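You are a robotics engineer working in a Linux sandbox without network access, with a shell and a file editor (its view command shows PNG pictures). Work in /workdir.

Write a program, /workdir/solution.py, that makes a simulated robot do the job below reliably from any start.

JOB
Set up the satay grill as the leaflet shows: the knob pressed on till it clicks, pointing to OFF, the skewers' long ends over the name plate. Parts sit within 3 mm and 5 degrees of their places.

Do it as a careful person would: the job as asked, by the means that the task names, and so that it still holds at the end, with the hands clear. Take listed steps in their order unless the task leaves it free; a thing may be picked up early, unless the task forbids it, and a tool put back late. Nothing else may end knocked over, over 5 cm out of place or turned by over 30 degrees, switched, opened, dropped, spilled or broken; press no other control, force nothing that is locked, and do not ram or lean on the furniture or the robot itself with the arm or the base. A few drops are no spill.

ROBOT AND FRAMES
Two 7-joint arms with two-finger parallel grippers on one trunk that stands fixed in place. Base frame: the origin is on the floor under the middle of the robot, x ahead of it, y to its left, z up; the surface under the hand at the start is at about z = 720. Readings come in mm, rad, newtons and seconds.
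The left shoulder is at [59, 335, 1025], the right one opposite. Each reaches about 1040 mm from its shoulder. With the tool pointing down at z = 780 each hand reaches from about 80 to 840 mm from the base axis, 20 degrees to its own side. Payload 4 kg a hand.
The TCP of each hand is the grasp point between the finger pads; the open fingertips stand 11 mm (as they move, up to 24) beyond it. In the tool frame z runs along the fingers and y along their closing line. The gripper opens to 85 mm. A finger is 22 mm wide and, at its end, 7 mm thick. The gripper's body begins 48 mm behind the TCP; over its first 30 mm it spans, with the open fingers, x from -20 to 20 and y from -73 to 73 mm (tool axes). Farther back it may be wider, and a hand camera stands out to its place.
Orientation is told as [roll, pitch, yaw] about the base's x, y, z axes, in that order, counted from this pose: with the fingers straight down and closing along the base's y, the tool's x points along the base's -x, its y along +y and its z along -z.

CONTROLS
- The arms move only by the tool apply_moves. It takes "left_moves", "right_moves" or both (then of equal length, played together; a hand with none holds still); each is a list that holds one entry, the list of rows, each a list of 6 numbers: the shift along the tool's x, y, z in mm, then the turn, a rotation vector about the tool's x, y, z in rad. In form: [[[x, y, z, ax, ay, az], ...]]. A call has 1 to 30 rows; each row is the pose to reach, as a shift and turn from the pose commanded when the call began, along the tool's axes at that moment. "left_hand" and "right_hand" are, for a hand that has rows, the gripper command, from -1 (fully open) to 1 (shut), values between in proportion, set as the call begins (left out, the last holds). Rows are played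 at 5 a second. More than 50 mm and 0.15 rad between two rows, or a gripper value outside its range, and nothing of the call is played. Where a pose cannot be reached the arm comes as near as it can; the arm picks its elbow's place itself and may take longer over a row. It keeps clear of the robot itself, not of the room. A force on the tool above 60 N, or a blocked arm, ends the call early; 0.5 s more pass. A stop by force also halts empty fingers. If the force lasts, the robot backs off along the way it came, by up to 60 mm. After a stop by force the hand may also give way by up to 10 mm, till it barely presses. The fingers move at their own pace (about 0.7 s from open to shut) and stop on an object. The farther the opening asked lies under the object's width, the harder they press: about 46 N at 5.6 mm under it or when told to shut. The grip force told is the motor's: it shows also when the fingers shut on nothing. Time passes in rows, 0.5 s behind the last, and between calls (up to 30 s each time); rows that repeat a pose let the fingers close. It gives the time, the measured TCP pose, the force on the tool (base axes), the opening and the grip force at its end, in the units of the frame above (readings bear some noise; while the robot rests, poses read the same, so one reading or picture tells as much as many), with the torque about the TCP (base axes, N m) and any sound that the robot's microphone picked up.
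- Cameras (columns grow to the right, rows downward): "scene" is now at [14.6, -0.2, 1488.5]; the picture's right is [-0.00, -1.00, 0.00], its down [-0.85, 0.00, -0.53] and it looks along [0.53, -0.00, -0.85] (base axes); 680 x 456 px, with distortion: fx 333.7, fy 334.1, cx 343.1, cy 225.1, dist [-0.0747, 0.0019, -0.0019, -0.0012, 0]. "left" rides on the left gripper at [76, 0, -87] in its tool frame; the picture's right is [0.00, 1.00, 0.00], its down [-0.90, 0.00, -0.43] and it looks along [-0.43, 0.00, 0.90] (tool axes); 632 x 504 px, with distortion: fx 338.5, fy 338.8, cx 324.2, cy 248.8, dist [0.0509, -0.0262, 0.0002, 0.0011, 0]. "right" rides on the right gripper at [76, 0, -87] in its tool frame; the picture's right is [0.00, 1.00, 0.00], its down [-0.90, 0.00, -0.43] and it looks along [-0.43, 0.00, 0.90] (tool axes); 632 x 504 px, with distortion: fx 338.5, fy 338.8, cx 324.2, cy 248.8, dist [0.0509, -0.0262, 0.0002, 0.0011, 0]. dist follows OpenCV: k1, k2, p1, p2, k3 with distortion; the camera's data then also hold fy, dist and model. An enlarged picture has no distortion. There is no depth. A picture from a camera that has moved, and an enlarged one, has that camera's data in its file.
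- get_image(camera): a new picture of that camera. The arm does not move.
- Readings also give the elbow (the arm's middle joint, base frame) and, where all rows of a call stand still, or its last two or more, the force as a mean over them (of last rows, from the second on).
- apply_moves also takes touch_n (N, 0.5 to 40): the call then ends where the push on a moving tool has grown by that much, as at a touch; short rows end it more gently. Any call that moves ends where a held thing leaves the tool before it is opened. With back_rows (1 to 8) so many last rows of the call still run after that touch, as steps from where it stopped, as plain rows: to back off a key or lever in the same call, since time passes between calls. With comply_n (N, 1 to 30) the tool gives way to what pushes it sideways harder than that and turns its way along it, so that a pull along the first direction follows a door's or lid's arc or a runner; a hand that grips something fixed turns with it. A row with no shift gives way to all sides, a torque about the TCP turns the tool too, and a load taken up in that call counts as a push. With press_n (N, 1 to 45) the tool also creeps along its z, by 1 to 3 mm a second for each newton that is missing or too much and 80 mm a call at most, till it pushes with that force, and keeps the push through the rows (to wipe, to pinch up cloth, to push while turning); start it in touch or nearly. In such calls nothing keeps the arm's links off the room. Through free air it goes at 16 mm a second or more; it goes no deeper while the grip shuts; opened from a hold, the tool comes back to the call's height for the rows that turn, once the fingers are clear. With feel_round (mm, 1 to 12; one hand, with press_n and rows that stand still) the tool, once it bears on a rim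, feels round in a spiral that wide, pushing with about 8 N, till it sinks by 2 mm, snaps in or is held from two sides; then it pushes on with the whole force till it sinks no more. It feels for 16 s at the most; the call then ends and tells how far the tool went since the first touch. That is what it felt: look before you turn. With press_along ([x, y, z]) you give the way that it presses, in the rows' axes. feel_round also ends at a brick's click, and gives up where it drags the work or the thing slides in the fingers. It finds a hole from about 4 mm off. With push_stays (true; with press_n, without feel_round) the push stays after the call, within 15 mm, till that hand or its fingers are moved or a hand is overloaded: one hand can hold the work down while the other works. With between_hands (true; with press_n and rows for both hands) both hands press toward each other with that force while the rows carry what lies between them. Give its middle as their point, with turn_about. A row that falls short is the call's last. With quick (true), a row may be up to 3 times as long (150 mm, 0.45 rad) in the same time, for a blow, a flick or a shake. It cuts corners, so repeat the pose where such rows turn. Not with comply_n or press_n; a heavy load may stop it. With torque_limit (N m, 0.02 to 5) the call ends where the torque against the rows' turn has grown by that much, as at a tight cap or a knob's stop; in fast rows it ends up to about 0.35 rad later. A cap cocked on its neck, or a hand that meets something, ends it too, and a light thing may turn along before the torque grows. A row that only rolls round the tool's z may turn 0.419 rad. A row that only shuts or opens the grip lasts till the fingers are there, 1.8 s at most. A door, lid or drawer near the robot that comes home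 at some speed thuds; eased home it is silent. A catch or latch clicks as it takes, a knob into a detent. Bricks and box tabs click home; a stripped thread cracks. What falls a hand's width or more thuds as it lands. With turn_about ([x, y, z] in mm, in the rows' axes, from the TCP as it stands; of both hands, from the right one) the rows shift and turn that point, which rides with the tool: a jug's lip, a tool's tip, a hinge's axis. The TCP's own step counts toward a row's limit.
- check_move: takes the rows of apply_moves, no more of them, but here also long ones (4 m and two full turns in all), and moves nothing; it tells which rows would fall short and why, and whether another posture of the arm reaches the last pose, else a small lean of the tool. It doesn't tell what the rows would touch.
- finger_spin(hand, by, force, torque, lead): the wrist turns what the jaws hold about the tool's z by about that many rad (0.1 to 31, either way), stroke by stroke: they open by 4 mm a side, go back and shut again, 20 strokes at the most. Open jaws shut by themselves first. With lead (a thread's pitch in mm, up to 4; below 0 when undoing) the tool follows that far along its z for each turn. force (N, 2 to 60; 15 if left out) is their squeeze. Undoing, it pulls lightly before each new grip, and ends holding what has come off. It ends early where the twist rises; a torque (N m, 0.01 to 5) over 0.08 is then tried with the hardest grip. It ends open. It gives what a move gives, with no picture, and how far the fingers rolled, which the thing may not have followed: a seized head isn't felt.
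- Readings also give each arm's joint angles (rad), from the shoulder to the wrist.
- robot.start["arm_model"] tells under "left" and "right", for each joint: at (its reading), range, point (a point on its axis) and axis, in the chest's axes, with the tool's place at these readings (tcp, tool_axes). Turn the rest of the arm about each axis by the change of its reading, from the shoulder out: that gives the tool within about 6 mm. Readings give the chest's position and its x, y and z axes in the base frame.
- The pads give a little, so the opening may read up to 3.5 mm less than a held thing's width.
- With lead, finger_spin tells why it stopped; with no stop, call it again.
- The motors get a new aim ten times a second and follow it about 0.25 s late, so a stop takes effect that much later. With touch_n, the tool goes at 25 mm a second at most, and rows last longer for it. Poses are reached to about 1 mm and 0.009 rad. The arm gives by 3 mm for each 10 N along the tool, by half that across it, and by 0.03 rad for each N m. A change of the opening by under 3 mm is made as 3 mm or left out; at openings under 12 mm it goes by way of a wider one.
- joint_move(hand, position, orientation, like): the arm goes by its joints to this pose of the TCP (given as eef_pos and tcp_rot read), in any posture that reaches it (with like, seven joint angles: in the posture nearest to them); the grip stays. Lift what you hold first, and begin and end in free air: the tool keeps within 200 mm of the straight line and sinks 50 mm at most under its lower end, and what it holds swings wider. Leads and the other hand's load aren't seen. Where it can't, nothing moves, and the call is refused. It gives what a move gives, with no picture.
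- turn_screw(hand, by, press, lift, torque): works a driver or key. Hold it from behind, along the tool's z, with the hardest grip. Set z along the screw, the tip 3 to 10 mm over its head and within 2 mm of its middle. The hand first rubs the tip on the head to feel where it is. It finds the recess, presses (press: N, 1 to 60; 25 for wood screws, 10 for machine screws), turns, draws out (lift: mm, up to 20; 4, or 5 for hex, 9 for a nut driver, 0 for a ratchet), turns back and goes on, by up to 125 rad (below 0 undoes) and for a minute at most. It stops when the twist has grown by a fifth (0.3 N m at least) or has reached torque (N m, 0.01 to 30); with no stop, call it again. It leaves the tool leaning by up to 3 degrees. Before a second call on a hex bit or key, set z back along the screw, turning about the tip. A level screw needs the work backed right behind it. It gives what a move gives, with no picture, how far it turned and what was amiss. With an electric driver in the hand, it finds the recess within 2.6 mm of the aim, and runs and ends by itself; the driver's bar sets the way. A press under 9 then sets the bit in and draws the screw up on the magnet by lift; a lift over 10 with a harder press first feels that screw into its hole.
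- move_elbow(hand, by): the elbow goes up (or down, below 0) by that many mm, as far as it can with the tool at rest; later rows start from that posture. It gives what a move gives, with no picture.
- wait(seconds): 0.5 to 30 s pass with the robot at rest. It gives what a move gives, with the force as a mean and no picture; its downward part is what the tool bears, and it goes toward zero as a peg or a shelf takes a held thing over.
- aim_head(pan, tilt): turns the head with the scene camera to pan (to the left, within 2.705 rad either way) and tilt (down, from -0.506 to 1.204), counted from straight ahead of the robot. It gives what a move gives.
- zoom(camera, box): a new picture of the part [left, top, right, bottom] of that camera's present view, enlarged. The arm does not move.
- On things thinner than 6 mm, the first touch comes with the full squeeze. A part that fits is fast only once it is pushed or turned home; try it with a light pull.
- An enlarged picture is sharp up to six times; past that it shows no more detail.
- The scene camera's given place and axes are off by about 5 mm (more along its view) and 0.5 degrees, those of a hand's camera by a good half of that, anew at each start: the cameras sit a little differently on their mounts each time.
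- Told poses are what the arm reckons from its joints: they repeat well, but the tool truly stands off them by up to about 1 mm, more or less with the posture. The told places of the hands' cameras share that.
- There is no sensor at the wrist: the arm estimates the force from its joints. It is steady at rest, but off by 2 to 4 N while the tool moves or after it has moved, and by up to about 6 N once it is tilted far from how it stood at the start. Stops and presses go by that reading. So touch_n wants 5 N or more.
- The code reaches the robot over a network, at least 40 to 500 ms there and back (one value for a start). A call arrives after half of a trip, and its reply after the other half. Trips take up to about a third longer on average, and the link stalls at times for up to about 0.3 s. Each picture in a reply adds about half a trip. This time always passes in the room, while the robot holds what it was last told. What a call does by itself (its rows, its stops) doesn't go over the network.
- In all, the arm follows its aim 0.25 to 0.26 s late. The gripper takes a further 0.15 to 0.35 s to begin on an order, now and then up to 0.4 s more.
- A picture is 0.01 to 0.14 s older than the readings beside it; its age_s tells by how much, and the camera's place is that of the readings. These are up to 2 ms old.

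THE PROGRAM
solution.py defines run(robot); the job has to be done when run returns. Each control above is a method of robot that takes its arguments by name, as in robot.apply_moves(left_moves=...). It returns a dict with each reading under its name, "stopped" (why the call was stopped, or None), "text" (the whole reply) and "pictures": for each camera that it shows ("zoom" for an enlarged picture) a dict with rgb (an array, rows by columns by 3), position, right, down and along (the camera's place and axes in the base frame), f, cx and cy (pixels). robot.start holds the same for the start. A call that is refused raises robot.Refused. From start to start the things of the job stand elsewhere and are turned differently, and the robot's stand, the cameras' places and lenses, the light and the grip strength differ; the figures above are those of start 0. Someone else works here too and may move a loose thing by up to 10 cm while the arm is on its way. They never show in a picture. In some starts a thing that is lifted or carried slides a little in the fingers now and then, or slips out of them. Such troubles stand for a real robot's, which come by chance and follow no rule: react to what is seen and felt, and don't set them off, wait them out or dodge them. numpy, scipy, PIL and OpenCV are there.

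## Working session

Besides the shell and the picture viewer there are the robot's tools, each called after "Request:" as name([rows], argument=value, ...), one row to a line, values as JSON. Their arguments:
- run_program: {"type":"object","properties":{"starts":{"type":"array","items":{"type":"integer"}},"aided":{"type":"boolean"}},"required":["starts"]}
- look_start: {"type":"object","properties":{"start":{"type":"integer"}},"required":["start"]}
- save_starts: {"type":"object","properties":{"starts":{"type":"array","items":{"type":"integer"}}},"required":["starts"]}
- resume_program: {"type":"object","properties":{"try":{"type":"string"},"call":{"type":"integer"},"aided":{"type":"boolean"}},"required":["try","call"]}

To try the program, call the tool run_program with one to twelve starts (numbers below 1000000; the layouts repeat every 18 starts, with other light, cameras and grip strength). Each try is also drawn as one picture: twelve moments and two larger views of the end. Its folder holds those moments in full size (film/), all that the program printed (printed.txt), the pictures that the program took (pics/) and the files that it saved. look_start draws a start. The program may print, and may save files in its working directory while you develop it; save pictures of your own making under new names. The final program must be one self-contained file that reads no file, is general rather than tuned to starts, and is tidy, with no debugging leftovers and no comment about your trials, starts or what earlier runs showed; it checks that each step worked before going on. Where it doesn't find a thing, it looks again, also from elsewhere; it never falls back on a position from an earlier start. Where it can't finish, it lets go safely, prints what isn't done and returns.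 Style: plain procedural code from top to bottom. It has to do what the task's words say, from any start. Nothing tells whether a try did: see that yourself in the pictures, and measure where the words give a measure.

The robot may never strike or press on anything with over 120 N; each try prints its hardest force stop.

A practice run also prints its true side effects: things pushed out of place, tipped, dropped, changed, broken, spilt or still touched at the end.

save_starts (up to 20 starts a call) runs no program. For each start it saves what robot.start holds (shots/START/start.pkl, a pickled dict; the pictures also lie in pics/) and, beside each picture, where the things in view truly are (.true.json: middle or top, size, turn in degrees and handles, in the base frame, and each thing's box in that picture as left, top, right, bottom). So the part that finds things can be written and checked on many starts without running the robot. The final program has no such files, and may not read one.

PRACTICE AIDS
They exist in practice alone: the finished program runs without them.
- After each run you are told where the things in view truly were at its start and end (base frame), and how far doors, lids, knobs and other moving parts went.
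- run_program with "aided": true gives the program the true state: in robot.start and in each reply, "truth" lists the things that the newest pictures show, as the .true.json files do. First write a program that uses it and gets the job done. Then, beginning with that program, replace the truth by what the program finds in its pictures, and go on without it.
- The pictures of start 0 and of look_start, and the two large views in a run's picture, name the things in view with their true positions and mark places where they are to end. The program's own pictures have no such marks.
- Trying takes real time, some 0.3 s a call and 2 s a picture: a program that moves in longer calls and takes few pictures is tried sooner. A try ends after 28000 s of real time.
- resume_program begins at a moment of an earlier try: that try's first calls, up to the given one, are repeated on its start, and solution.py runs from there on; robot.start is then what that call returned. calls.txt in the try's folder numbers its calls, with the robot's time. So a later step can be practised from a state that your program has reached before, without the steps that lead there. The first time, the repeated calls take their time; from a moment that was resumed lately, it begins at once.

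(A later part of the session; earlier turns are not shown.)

```bash
cd /workdir; ls; ls dev; cat b_aided.sh; wc -l dev/*.py; cat dev/p0_head.py dev/p1_solid.py dev/p2_shapes.py
```

```text
__pycache__
b_aided.sh
dev
mont.py
pics
runs
shots
solution.py
start0
tab.py
base.py
c1.py
c2.py
c3.py
f1.py
f2.py
f3.py
f4.py
fitpar.py
g1.py
g2.py
models_p.py
old_p3_edge.py
p0_head.py
p1_solid.py
p2_shapes.py
p3_edge.py
p5_motion.py
p6_calib.py
p7_plan.py
p8_flow.py
show.py
state.pkl
t.py
tri.py
util.py
x_aided.py
x_debug.py
x_flow1.py
x_track.py
cd /workdir; cat dev/p0_head.py dev/p1_solid.py dev/p2_shapes.py dev/p3_edge.py dev/p5_motion.py dev/p6_calib.py dev/p7_plan.py dev/p8_flow.py dev/x_debug.py dev/x_aided.py > solution.py; python3 -m py_compile solution.py
    49 dev/base.py
    18 dev/c1.py
    14 dev/c2.py
    19 dev/c3.py
     6 dev/f1.py
    12 dev/f2.py
    51 dev/f3.py
    41 dev/f4.py
    84 dev/fitpar.py
    39 dev/g1.py
    19 dev/g2.py
    87 dev/models_p.py
   158 dev/old_p3_edge.py
    60 dev/p0_head.py
   126 dev/p1_solid.py
   116 dev/p2_shapes.py
   181 dev/p3_edge.py
   227 dev/p5_motion.py
    33 dev/p6_calib.py
    81 dev/p7_plan.py
   175 dev/p8_flow.py
    12 dev/show.py
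    14 dev/t.py
    67 dev/tri.py
    26 dev/util.py
    32 dev/x_aided.py
    50 dev/x_debug.py
   114 dev/x_flow1.py
    29 dev/x_track.py
  1940 total
import functools
import itertools
import re

import numpy as np
import cv2
from scipy.ndimage import grey_dilation
from scipy.optimize import least_squares
from scipy.spatial.transform import Rotation


# ---------------------------------------------------------------- geometry

def turn(axis, degrees):
    axis = np.eye(3)['xyz'.index(axis)] if isinstance(axis, str) else unit(axis)
    return Rotation.from_rotvec(axis * np.radians(degrees)).as_matrix()


def unit(v):
    v = np.asarray(v, float)
    return v / np.maximum(np.linalg.norm(v, axis=-1, keepdims=True), 1e-12)


def frame(place=(0, 0, 0), axes=None):
    pose = np.eye(4)
    pose[:3, 3] = place
    if axes is not None:
        pose[:3, :3] = axes
    return pose


def inverse(pose):
    return frame(-pose[:3, :3].T @ pose[:3, 3], pose[:3, :3].T)


def carry(pose, points):
    return np.asarray(points, float) @ pose[:3, :3].T + pose[:3, 3]


def shifted(pose, by):
    return frame(pose[:3, 3] + by, pose[:3, :3])


def nudged(pose, step):
    """The pose shifted by step[:3] and turned about its own origin by the rotation vector step[3:]."""
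    return frame(pose[:3, 3] + step[:3], Rotation.from_rotvec(step[3:]).as_matrix() @ pose[:3, :3])


def difference(pose, origin):
    """The step that nudges origin into pose."""
    spin = Rotation.from_matrix(pose[:3, :3] @ origin[:3, :3].T).as_rotvec()
    return np.r_[pose[:3, 3] - origin[:3, 3], spin]


def heading(pose):
    return np.degrees(np.arctan2(pose[1, 0], pose[0, 0]))


def angle_between(a, b):
    return np.degrees(np.arccos(np.clip(unit(a) @ unit(b), -1, 1)))


# ---------------------------------------------------------------- building shapes from convex solids

def loft(rings, paint=None, hides=True, traced=True):
    """A convex solid through rings of equally many corners: its face planes and its edges with their two faces."""
    rings = np.asarray(rings, float)
    middle = rings.mean((0, 1))

    def planes_of(faces):
        centre = faces.mean(-2, keepdims=True)
        normal = unit(np.cross(faces - centre, np.roll(faces, -1, -2) - centre).sum(-2))
        normal *= np.sign((normal * (centre[..., 0, :] - middle)).sum(-1, keepdims=True))
        return np.concatenate([normal, -(normal * centre[..., 0, :]).sum(-1, keepdims=True)], -1)

    before = np.roll(rings, 1, 1)
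    sides = planes_of(np.stack([before[:-1], rings[:-1], rings[1:], before[1:]], 2))
    caps = planes_of(rings[[0, -1]])
    bands = np.concatenate([caps[:1, None] + 0 * sides[:1], sides, caps[1:, None] + 0 * sides[:1]])[..., :3]
    round_edges = np.stack([before, rings, bands[:-1], bands[1:]], 2)
    long_edges = np.stack([rings[:-1], rings[1:], bands[1:-1], np.roll(bands[1:-1], -1, 1)], 2)
    return dict(planes=np.concatenate([caps, sides.reshape(-1, 4)]), corners=rings.reshape(-1, 3),
                edges=np.concatenate([round_edges, long_edges]).reshape(-1, 4, 3), paint=paint, hides=hides, traced=traced)


def ring(outline, axis, at):
    return np.insert(np.asarray(outline, float), 'xyz'.index(axis), at, axis=1)


def prism(outline, axis, start, end, **more):
    return loft([ring(outline, axis, start), ring(outline, axis, end)], **more)


def rectangle(xs, ys, radius=0):
    """An outline, with rounded corners if a radius is given."""
    (x0, x1), (y0, y1) = sorted(xs), sorted(ys)
    centres = [(x1 - radius, y1 - radius), (x0 + radius, y1 - radius), (x0 + radius, y0 + radius), (x1 - radius, y0 + radius)]
    angles = np.radians([0, 30, 60, 90] if radius else [0])
    return np.array([(x + radius * np.cos(a + k * np.pi / 2), y + radius * np.sin(a + k * np.pi / 2))
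                     for k, (x, y) in enumerate(centres) for a in angles])


def circle(x, y, radius, n):
    angles = np.arange(n) * 2 * np.pi / n
    return np.c_[x + radius * np.cos(angles), y + radius * np.sin(angles)]


def block(xs, ys, zs, **more):
    return prism(rectangle(xs, ys), 'z', *zs, **more)


def rounded_block(xs, ys, zs, radius, **more):
    """A block whose upright and top edges are rounded."""
    rings = [ring(rectangle(xs, ys, radius), 'z', zs[0])]
    for a in np.radians([0, 30, 60, 85]):
        inset = radius * (1 - np.cos(a))
        outline = rectangle((xs[0] + inset, xs[1] - inset), (ys[0] + inset, ys[1] - inset), radius - inset)
        rings.append(ring(outline, 'z', zs[1] - radius * (1 - np.sin(a))))
    return loft(rings, **more)


def round_solid(axis, centre, profile, n, **more):
    """A solid of revolution; the profile lists (place along the axis, radius)."""
    return loft([ring(circle(*centre, radius, n), axis, at) for at, radius in profile], **more)


def mark(outline, z, paint=None):
    """A flat printed figure or the mouth of a hole, facing up."""
    corners = ring(outline, 'z', z)
    edges = [[a, b, (0, 0, 1), (0, 0, 1)] for a, b in zip(np.roll(corners, 1, 0), corners)]
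    return dict(planes=None, edges=np.array(edges, float), corners=corners, paint=paint, hides=False, traced=True)


def points_along(edges, spacing):
    """Evenly spaced points on the edges: each point's edge, its place and the length that it stands for."""
    length = np.linalg.norm(edges[:, 1] - edges[:, 0], axis=1)
    counts = np.where(length > 0.3, np.ceil(length / spacing), 0).astype(int)
    index = np.repeat(np.arange(len(edges)), counts)
    part = (np.arange(len(index)) - np.repeat(np.cumsum(counts) - counts, counts) + 0.5) / counts[index]
    return index, edges[index, 0] + part[:, None] * (edges[index, 1] - edges[index, 0]), length[index] / counts[index]


def shape(solids, spacing):
    """Solids joined into one shape, with points along those edges that can show in a picture."""
    edges = np.concatenate([s['edges'] for s in solids if s['traced']])
    owner = np.concatenate([[i] * len(s['edges']) for i, s in enumerate(solids) if s['traced']])
    index, points, length = points_along(edges, spacing)
    keep = np.ones(len(index), bool)
    for i, solid in enumerate(solids):
        if solid['hides']:
            normals = solid['planes'][:, :3].T
            heights = points @ normals + solid['planes'][:, 3]
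            flush = (np.abs(heights) < 0.02) & (np.maximum(edges[index, 2] @ normals, edges[index, 3] @ normals) > 0.98)
            outside = heights.max(1)
            keep &= (owner[index] == i) | (outside > 0.02) | ((outside > -0.05) & ~flush.any(1))
    index = index[keep]
    a, b = edges[index, 2], edges[index, 3]
    printed = np.array([s['planes'] is None for s in solids])[owner[index]]
    bodies = [s for s in solids if s['hides']]
    hull = np.concatenate([np.r_[s['corners'], points_along(s['edges'], 4 * spacing)[1]] for s in bodies])
    hull = hull[np.unique(np.round(hull / spacing), axis=0, return_index=True)[1]]
    return dict(points=points[keep], along=unit(edges[index, 1] - edges[index, 0]), faces=(a, b),
                length=length[keep], sharp=printed | ((a * b).sum(1) < 0.8), solids=solids,
                planes=np.concatenate([s['planes'] for s in bodies]).astype(np.float32),
                starts=np.cumsum([0] + [len(s['planes']) for s in bodies[:-1]]),
                hull=hull, box=np.array([hull.min(0), hull.max(0)]), radius=np.linalg.norm(hull, axis=1).max())


def distances(model, pose, points, within=25):
    """About how far each point is from the shape (below 0: inside), up to a limit."""
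    points = carry(inverse(pose), points)
    near = ((points > model['box'][0] - within) & (points < model['box'][1] + within)).all(1)
    result = np.full(len(points), float(within))
    if near.any():
        heights = points[near].astype(np.float32) @ model['planes'][:, :3].T + model['planes'][:, 3]
        result[near] = np.minimum(np.maximum.reduceat(heights, model['starts'], axis=1).min(1), within)
    return result


def clearance(model, pose, others):
    """The least gap between a shape and some others, each given with its pose."""
    points = carry(pose, model['hull'])
    gap = 25
    for other, where in others:
        gap = min(gap, distances(other, where, points).min(), distances(model, pose, carry(where, other['hull'])).min())
    return gap


# ---------------------------------------------------------------- the kit, in mm
# Grill frame: the middle of the firebox, on the board; x from the name plate to the back, y away from the console.
# Part frames: x along the part's grip, z up as the part is fitted.

def grill_shape():
    solids = [rounded_block((-104.5, 104.5), (-210.8, -133.5), (13.5, 80), 4.4, paint='red'),
              mark(rectangle((-99.5, 10), (-205.9, -138.3)), 80.1, paint='black'),
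              mark([(-23.2, -176.6), (-11.2, -172.2), (-23.2, -167.8)], 80.2),
              round_solid('z', (-60, -172.2), [(80, 3), (90, 3), (92, 2)], 12),
              round_solid('z', (0, -115), [(36, 4), (45, 4), (48, 2.5)], 12),
              block((-55, 55), (-130, 130), (12, 20))]
    solids += [mark(rectangle((x, x + 3.9), (-195.9, -148.2)), 80.1) for x in 22.1 + 14.05 * np.arange(6)]
    for s in (-1, 1):
        solids += [block((-55, 55), (s * 130, s * 133), (12, 85)),
                   block((s * 55, s * 58), (-133, 133), (12, 82.5)),
                   block((s * 55, s * 69), (-133, 133), (82.5, 85), paint='steel'),
                   block((s * 43, s * 55), (-130, 130), (55.3, 58)),
                   prism([(s * 130, 20), (s * 100, 20), (s * 100, 28.5), (s * 104.2, 36), (s * 130, 36)], 'x', -20, 20),
                   block((s * 40.5, s * 46), (-100, 100), (20, 28), traced=False),
                   block((s * 9, s * 14), (110, 122), (36, 55), traced=False)]
        solids += [prism([(y - 3, 58), (y + 3, 58), (y + 3, 62), (y, 68), (y - 3, 62)], 'x', s * 44, s * 55)
                   for y in (-126, -42, 42, 126)]
        solids += [round_solid('z', (s * 62, y), [(85, 2.5), (96, 2.5), (98, 1.5)], 12) for y in (-124.1, 124.1)]
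    return shape(solids, 3)


def bench_shape():
    """What the hands keep off: board, table, platter, burner rests, the wall beside them and the leaflet behind."""
    solids = [block((-215, 115), (-466, 414), (-15, 0)),
              block((-255, 470), (-516, 480), (-60, -15)),
              block((-205, 105), (200, 410), (0, 4)),
              block((-500, 500), (-600, -516), (-60, 900)),
              prism([(118, -15), (230, 300), (400, 300), (400, -15)], 'y', -516, 130)]
    solids += [block((-196 + s * 9, -196 + s * 18), (y - 6, y + 6), (0, 23)) for s in (-1, 1) for y in (-36, 104)]
    return shape(solids, 6)


def liner_shape():
    solids = [loft([ring(rectangle((-98, 98), (-38, 38), 5.8), 'z', 0), ring(rectangle((-99.1, 99.1), (-39.1, 39.1), 5.8), 'z', 10.1)], hides=False),
              rounded_block((-39.4, 39.4), (-5.9, 5.9), (1.5, 17.8), 1, paint='steel'),
              block((-96, 96), (-36, 36), (0.2, 1.5), paint='steel', traced=False)]
    for s in (-1, 1):
        solids += [block((-94, 94), (s * 37, s * 37.8), (0.2, 9.5), traced=False),
                   block((s * 97, s * 97.8), (-34, 34), (0.2, 9.5), traced=False)]
    return shape(solids, 2)


def burner_shape():
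    solids = [round_solid('x', (0, 0), [(-123.3, 8), (113, 8)], 24, paint='steel'),
              round_solid('z', (115, 0), [(-13.9, 9.45), (6.5, 9.45), (7.5, 9), (8, 8)], 24, paint='brass')]
    solids += [mark(circle(x, 0, 1.3, 6), 8.1) for x in 95.1 - 7.51 * np.arange(27)]
    return shape(solids, 2)


def tent_shape():
    solids = [rounded_block((-16, 16), (-3, 3), (15, 32), 1, paint='steel')]
    for s in (-1, 1):
        solids += [block((-38.1, 38.1), (s * 42, s * 54.1), (0, 2.1), paint='steel'),
                   prism([(0, 14.7), (s * 42, 0), (s * 42, 2.1), (0, 16.8)], 'x', -38.1, 38.1, paint='steel')]
    return shape(solids, 2)


def rail_shape():
    solids = [block((-117, 117), (-5, 5), (0, 16), paint='steel')]
    solids += [prism([(x - 16.9, 16), (x + 16.9, 16), (x + 9.1, 26), (x - 9.1, 26)], 'y', -3, 3, paint='steel') for x in range(-76, 77, 38)]
    for s in (-1, 1):
        solids += [block((s * 117, s * 131), (-6.45, 6.45), (0, 7.7)),
                   mark(circle(s * 124.1, 0, 3.15, 14), 7.75),
                   prism([(s * 97.2, 16), (s * 117, 16), (s * 117, 26), (s * 105, 26)], 'y', -3, 3, paint='steel')]
    return shape(solids, 2)


def knob_shape():
    return shape([round_solid('z', (0, 0), [(0, 18), (13, 18)], 32, paint='black'),
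                  rounded_block((-17.5, 17.5), (-5.95, 5.95), (12, 28), 2, paint='black'),
                  mark([(1.8, -3.9), (16.5, 0), (1.8, 3.9)], 28.4, paint='white')], 1)


def skewer_shape():
    """The origin is the middle of the meat; the long end points along x."""
    return shape([round_solid('x', (0, 0), [(-76.5, 0.3), (-67, 1.75), (115.2, 1.75)], 12, paint='bamboo'),
                  round_solid('x', (0, 0), [(-43, 4), (-38, 8.5), (32, 8.5), (43, 3)], 12, paint='meat', traced=False)], 2)


def fingertip(opening):
    """How far the fingertips stand beyond the TCP."""
    return np.sqrt(57.15 ** 2 - (opening / 2 - 5.8) ** 2) - 32.4


@functools.lru_cache(maxsize=None)
def hand_shape(opening):
    """The gripper with its linkage, camera and wrist, in the tool frame."""
    tip, y = fingertip(opening), opening / 2
    swing = np.arcsin(36.7 / 57.15) - np.arcsin((y - 5.8) / 57.15)
    knuckle = np.array([30.6, -82.8]) + 31.8 * np.array([np.cos(swing - 0.13), np.sin(swing - 0.13)])
    joint = np.array([y + 25.7, tip - 51.2])
    out = 7 * unit((joint - knuckle)[::-1] * (1, -1))
    link = [joint + out, joint + (0, 7), (y, tip - 46), (12, -83), (31, -92), knuckle - (0, 7), knuckle + (6, -3), knuckle + out]
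    link = cv2.convexHull(np.array(link, np.float32))[:, 0]
    solids = [prism([(-20, -48), (20, -48), (40, -80), (-40, -80)], 'x', -15, 15, traced=False),
              block((-38, 38), (-43, 43), (-140, -80), traced=False),
              block((62, 94), (-16, 16), (-120, -80), traced=False),
              block((0, 90), (-48, 48), (-195, -155), traced=False),
              round_solid('z', (0, 0), [(-340, 47), (-140, 47)], 8, traced=False)]
    for s in (-1, 1):
        solids += [prism(rectangle((-10.7, 10.7), (tip - 39.7, tip), 4), 'y', s * y, s * (y + 6.75)),
                   prism([(s * (y + 6.8), tip - 6), (s * (y + 12.5), tip - 8), (s * (y + 14.5), tip - 44), (s * (y + 6.8), tip - 44)], 'x', -7.5, 7.5, traced=False),
                   prism(link * (s, 1), 'x', -13, 13, traced=False),
                   prism([(s * (y + 1), tip - 52), (s * (y + 14), tip - 47), (s * 19, -76), (s * 6, -80)], 'x', -19.5, 19.5, traced=False)]
    return shape(solids, 1.5)


SHAPES = dict(grill=grill_shape(), bench=bench_shape(), liner=liner_shape(), burner=burner_shape(), tent=tent_shape(),
              rail=rail_shape(), knob=knob_shape(), skewer=skewer_shape())
```

```bash
cd /workdir; cat dev/p3_edge.py dev/p5_motion.py
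```

```text
# ---------------------------------------------------------------- pictures and edges

RANDOM = np.random.default_rng(0)


def make_view(picture, mount=None):
    """A picture freed of distortion, with its camera; mount is the camera's true pose as seen from its told pose."""
    told = frame(picture['position'], np.column_stack([picture['right'], picture['down'], picture['along']]))
    told[:3, :3] = Rotation.from_matrix(told[:3, :3]).as_matrix()
    rgb = np.asarray(picture['rgb'], np.float32)
    lens = np.array([[picture['f'], 0, picture['cx']], [0, picture.get('fy', picture['f']), picture['cy']], [0, 0, 1]])
    if np.any(picture.get('dist')):
        bent, dist, size = lens, np.array(picture['dist'], float), rgb.shape[1::-1]
        lens = cv2.getOptimalNewCameraMatrix(bent, dist, size, 0)[0]
        maps = cv2.initUndistortRectifyMap(bent, dist, None, lens, size, cv2.CV_32FC1)
        rgb = cv2.remap(rgb, *maps, cv2.INTER_LANCZOS4, borderMode=cv2.BORDER_REPLICATE).clip(0, 255)
    red, green, blue = cv2.split(np.log(cv2.GaussianBlur(rgb, (0, 0), 0.6) + 24))
    tones = cv2.merge([(red + green + blue) / 3, 1.2 * (red - blue), 1.2 * (red + blue) - 2.4 * green])
    tones[..., 1:] = cv2.GaussianBlur(tones[..., 1:], (0, 0), 0.6)
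    return dict(told=told, pose=told if mount is None else told @ mount, lens=lens, rgb=rgb, tones=tones, blockers=[])


def project(view, points):
    """Pixels and depths of points."""
    seen = carry(inverse(view['pose']), points) @ view['lens'].T
    return seen[..., :2] / np.maximum(seen[..., 2:], 1), seen[..., 2]


def in_picture(view, pixels, depth, margin=3):
    height, width = view['rgb'].shape[:2]
    return (depth > 20) & (pixels > margin).all(-1) & (pixels < (width - 1 - margin, height - 1 - margin)).all(-1)


def hidden_by(model, pose, eye, points, slack=0.4):
    """Which points the shape hides from the eye."""
    back = inverse(pose)
    eye, points = carry(back, eye), carry(back, points)
    rays = eye - points
    length = np.linalg.norm(rays, axis=1)
    rays /= length[:, None]
    hidden = np.zeros(len(points), bool)
    near = np.linalg.norm(np.cross(points, rays), axis=1) < model['radius']
    if near.any():
        normals = model['planes'][:, :3].T
        gap = points[near].astype(np.float32) @ normals + model['planes'][:, 3] + 0.05
        rate = rays[near].astype(np.float32) @ normals
        rate[rate == 0] = 1e-9
        cut = -gap / rate
        enter = np.maximum.reduceat(np.where(rate < 0, cut, -1e9), model['starts'], axis=1)
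        leave = np.minimum.reduceat(np.where(rate > 0, cut, 1e9), model['starts'], axis=1)
        hidden[near] = (np.maximum(enter, slack) < np.minimum(leave, length[near, None] - 30)).any(1)
    return hidden


def outline_points(view, model, pose, others=()):
    """The shape's edge points that show in the view."""
    eye = view['pose'][:3, 3]
    sight = unit(carry(inverse(pose), eye) - model['points'])
    a, b = [(sight * face).sum(1) for face in model['faces']]
    shows = (a * b < 0) | (model['sharp'] & (np.minimum(a, b) > 0))
    shows &= np.abs((sight * model['along']).sum(1)) < 0.97
    index = np.flatnonzero(shows)
    points = carry(pose, model['points'][index])
    index = index[in_picture(view, *project(view, points))]
    for blocker, where in [(model, pose), *view['blockers'], *others]:
        if len(index):
            index = index[~hidden_by(blocker, where, eye, carry(pose, model['points'][index]))]
    return index


def pixel_frames(view, model, pose, index):
    """For edge points: place, pixel, and the edge's direction and normal in the picture."""
    points = carry(pose, model['points'][index])
    pixels = project(view, points)[0]
    along = unit(project(view, points + 0.1 * model['along'][index] @ pose[:3, :3].T)[0] - pixels)
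    return points, pixels, along, along[:, ::-1] * (1, -1)


def sample(image, pixels):
    pixels = pixels.astype(np.float32)
    flat = pixels.reshape(len(pixels), -1, 2)
    values = cv2.remap(image, flat[..., 0], flat[..., 1], cv2.INTER_LINEAR, borderMode=cv2.BORDER_REPLICATE)
    return values.reshape(pixels.shape[:-1] + image.shape[2:])


def edge_peaks(view, pixels, along, normal, reach):
    """The picture's edges that run along a model edge, at half-pixel steps across it: offsets, trust and strength."""
    offsets = np.arange(-2 * int(np.ceil(reach)) - 3, 2 * int(np.ceil(reach)) + 4) / 2
    line = pixels[:, None] + offsets[:, None] * normal[:, None]
    strips = [sample(view['tones'], line + k * along[:, None]) for k in (-1.5, 0, 1.5)]
    mean = sum(strips) / 3
    across = np.linalg.norm(mean[:, 4:] - mean[:, :-4], axis=-1) / 2
    lengthwise = np.linalg.norm(strips[2] - strips[0], axis=-1)[:, 3:-3] / 3
    before, middle, after = across[:, :-2], across[:, 1:-1], across[:, 2:]
    clean = np.maximum(middle - 1.2 * lengthwise, 0) * (middle >= before) * (middle > after)
    fine = np.clip(0.25 * (before - after) / np.minimum(before - 2 * middle + after, -1e-6), -0.3, 0.3)
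    return offsets[3:-3] + fine, clean ** 2 / (clean ** 2 + 0.025 ** 2), middle


def nearest_edges(view, pixels, along, normal, reach):
    """For each point the offset of the likeliest edge within reach, and the trust in it."""
    offsets, trust, strength = edge_peaks(view, pixels, along, normal, reach)
    best = np.arange(len(pixels)), (trust * (0.15 + strength) ** 0.5 * np.exp(-(offsets / reach) ** 2)).argmax(1)
    return offsets[best], trust[best]


def edge_slopes(view, pose, points, normal):
    """How many pixels the points move across their edges as the pose is nudged."""
    pixels = project(view, points)[0]
    slopes = np.stack([((project(view, points + 0.05 * e)[0] - pixels) * normal).sum(1) / 0.05 for e in np.eye(3)], 1)
    return np.c_[slopes, np.cross(points - pose[:3, 3], slopes)]


def doubt_axes(pose, doubt):
    """The nudges that stand for a doubt given in mm and degrees along the pose's own axes."""
    return np.kron(np.eye(2), pose[:3, :3]) * np.r_[doubt[:3], np.radians(doubt[3:])]


def sweep(views, model, pose, doubt, others=()):
    """The pose within the doubt whose edges meet most of the pictures' edges."""
    axes, rows, peaks, lengths = doubt_axes(pose, doubt), [], [], []
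    for view in views:
        index = outline_points(view, model, pose, others)
        index = index[::1 + len(index) // 400]
        if len(index) > 3:
            points, pixels, along, normal = pixel_frames(view, model, pose, index)
            rows.append(edge_slopes(view, pose, points, normal) @ axes)
            peaks.append(edge_peaks(view, pixels, along, normal, 32)[1])
            lengths.append(model['length'][index])
    if not rows:
        return pose
    rows, peaks, lengths = map(np.concatenate, (rows, peaks, lengths))
    scale, tries = np.linalg.norm(rows, axis=1).mean(), np.zeros((1, 6))
    for spread in (1.2, 0.5, 0.2, 0.08):
        tries = np.r_[tries, tries[RANDOM.integers(len(tries), size=2000)] + spread * RANDOM.normal(size=(2000, 6))]
        width = np.clip(0.5 * spread * scale, 1.2, 4)
        wide = grey_dilation(peaks, structure=-(np.arange(-8, 9)[None] / 2 / width) ** 2)
        cells = np.clip(np.rint(2 * tries @ rows.T).astype(int) + 64, 0, 128)
        merit = wide[np.arange(len(rows)), cells] @ lengths / max(lengths.sum(), 100) - 0.006 * (tries ** 2).sum(1)
        tries = tries[np.argsort(-merit)[:60]]
    return nudged(pose, axes @ tries[0])


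def refine(views, model, pose, doubt, others=(), expected=None):
    """Pull a nearly right pose onto the pictures' edges; the doubt ties it to the expected one."""
    expected = pose if expected is None else expected
    axes = doubt_axes(expected, doubt)
    tie = np.linalg.inv(axes @ axes.T)
    shown = [outline_points(view, model, pose, others) for view in views]
    for reach in (3, 2.5, 2, 1.5, 1.2, 1.2):
        stiffness, pull = tie.copy(), tie @ difference(expected, pose)
        for view, index in zip(views, shown):
            if len(index) > 3:
                points, pixels, along, normal = pixel_frames(view, model, pose, index)
                rows = edge_slopes(view, pose, points, normal)
                miss, trust = nearest_edges(view, pixels, along, normal, reach)
                share = model['length'][index] / max(model['length'][index].sum(), 100)
                weight = 200 * share * trust / (1 + (2 * miss / reach) ** 2) ** 2
                stiffness += rows.T @ (rows * weight[:, None])
                pull += rows.T @ (weight * miss)
        pose = nudged(pose, np.linalg.solve(stiffness, pull))
    return pose


def align(views, model, pose, doubt, others=()):
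    """Fit a pose that is known within the doubt to the pictures."""
    return refine(views, model, sweep(views, model, pose, doubt, others), doubt, others, pose)


def agreement(views, model, pose, others=()):
    """The share of the shape's visible edges that the pictures bear out, and their length in mm."""
    found = total = 0
    for view in views:
        index = outline_points(view, model, pose, others)
        if len(index) > 3:
            miss, trust = nearest_edges(view, *pixel_frames(view, model, pose, index)[1:], 2)
            found += model['length'][index] @ (trust * np.exp(-(miss / 1.1) ** 2))
            total += model['length'][index].sum()
    return found / max(total, 1), total


# ---------------------------------------------------------------- moving the arms

WORLD = {}
DOWN = np.diag([-1.0, 1, -1])
CAMERA_PLACE = np.array([76.0, 0, -87])
CAMERA_AXIS = unit([-0.43, 0, 0.90])
OPEN = 85
MOTOR_STEP = np.r_[1, 1, 1, np.radians([0.5, 0.5, 0.5])]


def ask(control, **arguments):
    reply = getattr(WORLD['robot'], control)(**arguments)
    WORLD['readings'].update(reply)
    return reply


def reading(hand, name):
    return np.array(WORLD['readings'][f'{hand}_{name}'], float)


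def tool_pose(hand):
    return frame(reading(hand, 'eef_pos'), Rotation.from_euler('xyz', reading(hand, 'tcp_rot')).as_matrix() @ DOWN)


def gripper(opening):
    return hand_shape(int(round(float(opening))))


def measure_arms(start):
    """Each arm's shoulder, the distance from TCP to wrist, and the farthest that the wrist gets from the shoulder."""
    chest = frame(start['chest position'], np.transpose(start['chest axes']))
    arms = {}
    for hand, arm in start['arm_model'].items():
        points = carry(chest, arm['point'] + [arm['tcp']])
        upper, fore, tool = np.linalg.norm(np.diff(points[1::2], axis=0), axis=1)
        arms[hand] = dict(shoulder=np.r_[points[0, :2], points[1, 2]], tool=tool, span=upper + fore)
    return arms


def wrist_offset(hand, pose):
    arm = WORLD['arms'][hand]
    return carry(pose, (0, 0, -arm['tool'])) - arm['shoulder']


def spare_reach(hand, pose):
    return WORLD['arms'][hand]['span'] - np.linalg.norm(wrist_offset(hand, pose))


def coordinates(hand, pose, near=0):
    """A tool pose as place, yaw and lean (rad), and the wrist's twist from the middle of its range."""
    up = -pose[:3, 2]
    lean = unit([-up[1], up[0], 0]) * np.arccos(np.clip(up[2], -1, 1))
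    upright = Rotation.from_rotvec(-lean).as_matrix() @ pose[:3, :3] @ DOWN
    x, y = wrist_offset(hand, pose)[:2]
    middle = np.arctan2(y, x) + np.pi
    twist = (np.radians(heading(upright)) - middle - near + np.pi) % (2 * np.pi) - np.pi + near
    return np.r_[pose[:3, 3], middle + twist, lean[:2]], np.degrees(twist)


def aim(hand):
    """The pose last asked of the tool."""
    return WORLD['aims'][hand]


def present_coordinates(hand):
    last_joint = reading(hand, 'joint angles')[6]
    return coordinates(hand, aim(hand), last_joint if hand == 'right' else -last_joint)[0]


def pose_at(point):
    return frame(point[:3], (Rotation.from_rotvec([*point[4:], 0]) * Rotation.from_rotvec([0, 0, point[3]])).as_matrix() @ DOWN)


def play(hand, poses, opening=None, **options):
    """Run the tool through the poses, one a row; ends early if the robot stops or falls short."""
    if opening is not None:
        options[f'{hand}_hand'] = float(np.clip(1 - 2 * opening / OPEN, -1, 1))
    for first in range(0, len(poses), 30):
        batch = poses[first:first + 30]
        steps = [inverse(aim(hand)) @ pose for pose in batch]
        rows = [np.r_[step[:3, 3], Rotation.from_matrix(step[:3, :3]).as_rotvec()].tolist() for step in steps]
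        reply = ask('apply_moves', **{f'{hand}_moves': [rows]}, **options)
        miss = np.abs(difference(batch[-1], tool_pose(hand)) / MOTOR_STEP).max()
        WORLD['aims'][hand] = tool_pose(hand) if reply['stopped'] or miss > 3 else batch[-1]
        if reply['stopped'] or miss > 10:
            break
    return reply


def glide(hand, points, pace=40, opening=None):
    """Move through the points (see coordinates), easing in and out at each; pace is in mm a row."""
    poses, here = [], present_coordinates(hand)
    for there in points:
        rows = max(np.linalg.norm(there[:3] - here[:3]) / pace, np.linalg.norm(there[3:] - here[3:]) / 0.14)
        count = int(np.ceil(rows)) + 2
        speeds = np.minimum(np.minimum(np.arange(count) + 1, np.arange(count)[::-1] + 0.5) / 2, 1)
        poses += [pose_at(here + part * (there - here)) for part in np.cumsum(speeds) / speeds.sum()]
        here = there
    return play(hand, poses + poses[-1:] * 2, opening)


def straight(start, end, pace):
    """Rows from one pose to another nearby."""
    step = difference(end, start)
    count = int(np.ceil(np.linalg.norm(step * (1, 1, 1, 150, 150, 150)) / pace + 1e-6))
    return [nudged(start, step * k / count) for k in range(1, count + 1)]


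def step_to(hand, pose, pace=12):
    play(hand, straight(aim(hand), pose, pace) + [pose] * 2)


def settle(hand, pose):
    """Step to the pose and take up the whole motor steps by which the tool misses it."""
    step_to(hand, pose)
    for _ in range(2):
        miss = difference(pose, tool_pose(hand)) / MOTOR_STEP
        if np.abs(miss).max() > 0.6:
            WORLD['aims'][hand] = nudged(pose, -np.round(miss) * (np.abs(miss) > 0.6) * MOTOR_STEP)
            step_to(hand, pose)


def creep(hand, poses, pace=3, force=9):
    """Move slowly through the poses, ending at a touch."""
    rows = [row for a, b in zip([aim(hand)] + poses, poses) for row in straight(a, b, pace)]
    return play(hand, rows + rows[-1:] * 2, touch_n=force)


def set_opening(hand, opening):
    play(hand, [aim(hand)] * 5, opening)
    return reading(hand, 'grip_width')


def obstacles(but=None):
    """Everything that stands on the bench, as shapes with poses."""
    return [(SHAPES['bench'], WORLD['bench'])] + things(but)


def things(but=None):
    parts = [part for part in WORLD['parts'] if part is not but and part['pose'] is not None]
    return [(SHAPES['grill'], WORLD['grill'])] + [(SHAPES[part['kind']], part['pose']) for part in parts]


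def keep_elbow_in(hand):
    """Raise an elbow that has swung out towards the end of the bench."""
    if abs(carry(inverse(WORLD['bench']), reading(hand, 'elbow'))[1]) > 415 and hand == 'right':
        ask('move_elbow', hand=hand, by=60)


def route(hand, goal, opening, load=None):
    """The lowest clear way to a tool pose: up, across (turning evenly, late or early) and down."""
    here, there = present_coordinates(hand), coordinates(hand, goal)[0]
    around = obstacles(load)

    def gap_at(point):
        pose = pose_at(point)
        gap = clearance(gripper(opening), pose, around)
        if load:
            gap = min(gap, clearance(SHAPES[load['kind']], pose @ load['held'], around))
        return min(gap, spare_reach(hand, pose) + 12)

    def gap_along(a, b, enough):
        least = 25
        for part in np.linspace(0, 1, 2 + int(np.linalg.norm((b - a) * (1, 1, 1, 130, 200, 200)) / 22)):
            least = min(least, gap_at(a + part * (b - a)))
            if least < enough:
                break
        return least

    wanted = min(16, gap_at(here) - 1, gap_at(there) - 1)
    if gap_along(here, there, wanted) >= max(wanted, 5):
        return [there]
    middle = carry(WORLD['bench'], (-130, 0, 0))
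    best, best_gap = None, -np.inf
    for level in max(here[2], there[2]) + np.array([0, 15, 30, 50, 75, 105, 140]):
        over_here, over_there = np.r_[here[:2], level, here[3:]], np.r_[there[:2], level, there[3:]]
        ends = min(gap_along(here, over_here, -np.inf), gap_along(over_there, there, -np.inf)) - wanted + 16
        late, early = np.r_[(over_here[:3] + over_there[:3]) / 2, here[3:]], np.r_[(over_here[:3] + over_there[:3]) / 2, there[3:]]
        inward = [np.r_[middle[0], late[1], level, point[3:]] for point in (here, there)]
        for between in ([], [late], [early], inward):
            way = [over_here, *between, over_there]
            gap = ends
            for a, b in zip(way, way[1:]):
                gap = min(gap, gap_along(a, b, best_gap))
            if gap > best_gap + 0.5:
                best, best_gap = way + [there], gap
            if best_gap >= 15:
                break
        if best_gap >= 15:
            break
    return [point for point, last in zip(best, [here] + best) if np.abs(point - last).max() > 0.01]


def travel(hand, goal, opening=None, load=None):
    """Bring the tool to a pose through free air; tells whether it got there."""
    wide = max(reading(hand, 'grip_width'), opening or 0)
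    reply = glide(hand, route(hand, goal, wide, load), 30 if load else 45, opening)
    if not reply['stopped']:
        keep_elbow_in(hand)
    miss = difference(goal, tool_pose(hand))
    return not reply['stopped'] and np.linalg.norm(miss[:3]) < 8 and np.linalg.norm(miss[3:]) < 0.06


def look(hand):
    """A picture from the hand's camera, with the hand itself marked as in the way."""
    view = make_view(ask('get_image', camera=hand)['pictures'][hand], WORLD['mounts'][hand])
    view.update(tool=tool_pose(hand), opening=reading(hand, 'grip_width'))
    view['blockers'] = [(gripper(view['opening']), view['tool'])]
    return view


def viewpoint(hand, target, distance, axes):
    """A reachable, clear tool pose near the given orientation from which the camera looks at the target."""
    inward = np.cross((0, 0, 1), WORLD['arms'][hand]['shoulder'] - target)
    best, best_cost = None, np.inf
    for farther in (0, 30, 60, 100):
        for lean in (0, 8, 16, 24, 32, 42):
            leaning = turn(inward, lean) @ axes
            pose = frame(target - leaning @ (CAMERA_PLACE + (distance + farther) * CAMERA_AXIS), leaning)
            cost = farther / 3 + lean + 10 * max(0, 15 - spare_reach(hand, pose))
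            if cost < best_cost:
                cost += 10 * max(0, 16 - clearance(gripper(OPEN), pose, obstacles()))
                if cost < best_cost:
                    best, best_cost = pose, cost
    return best
```

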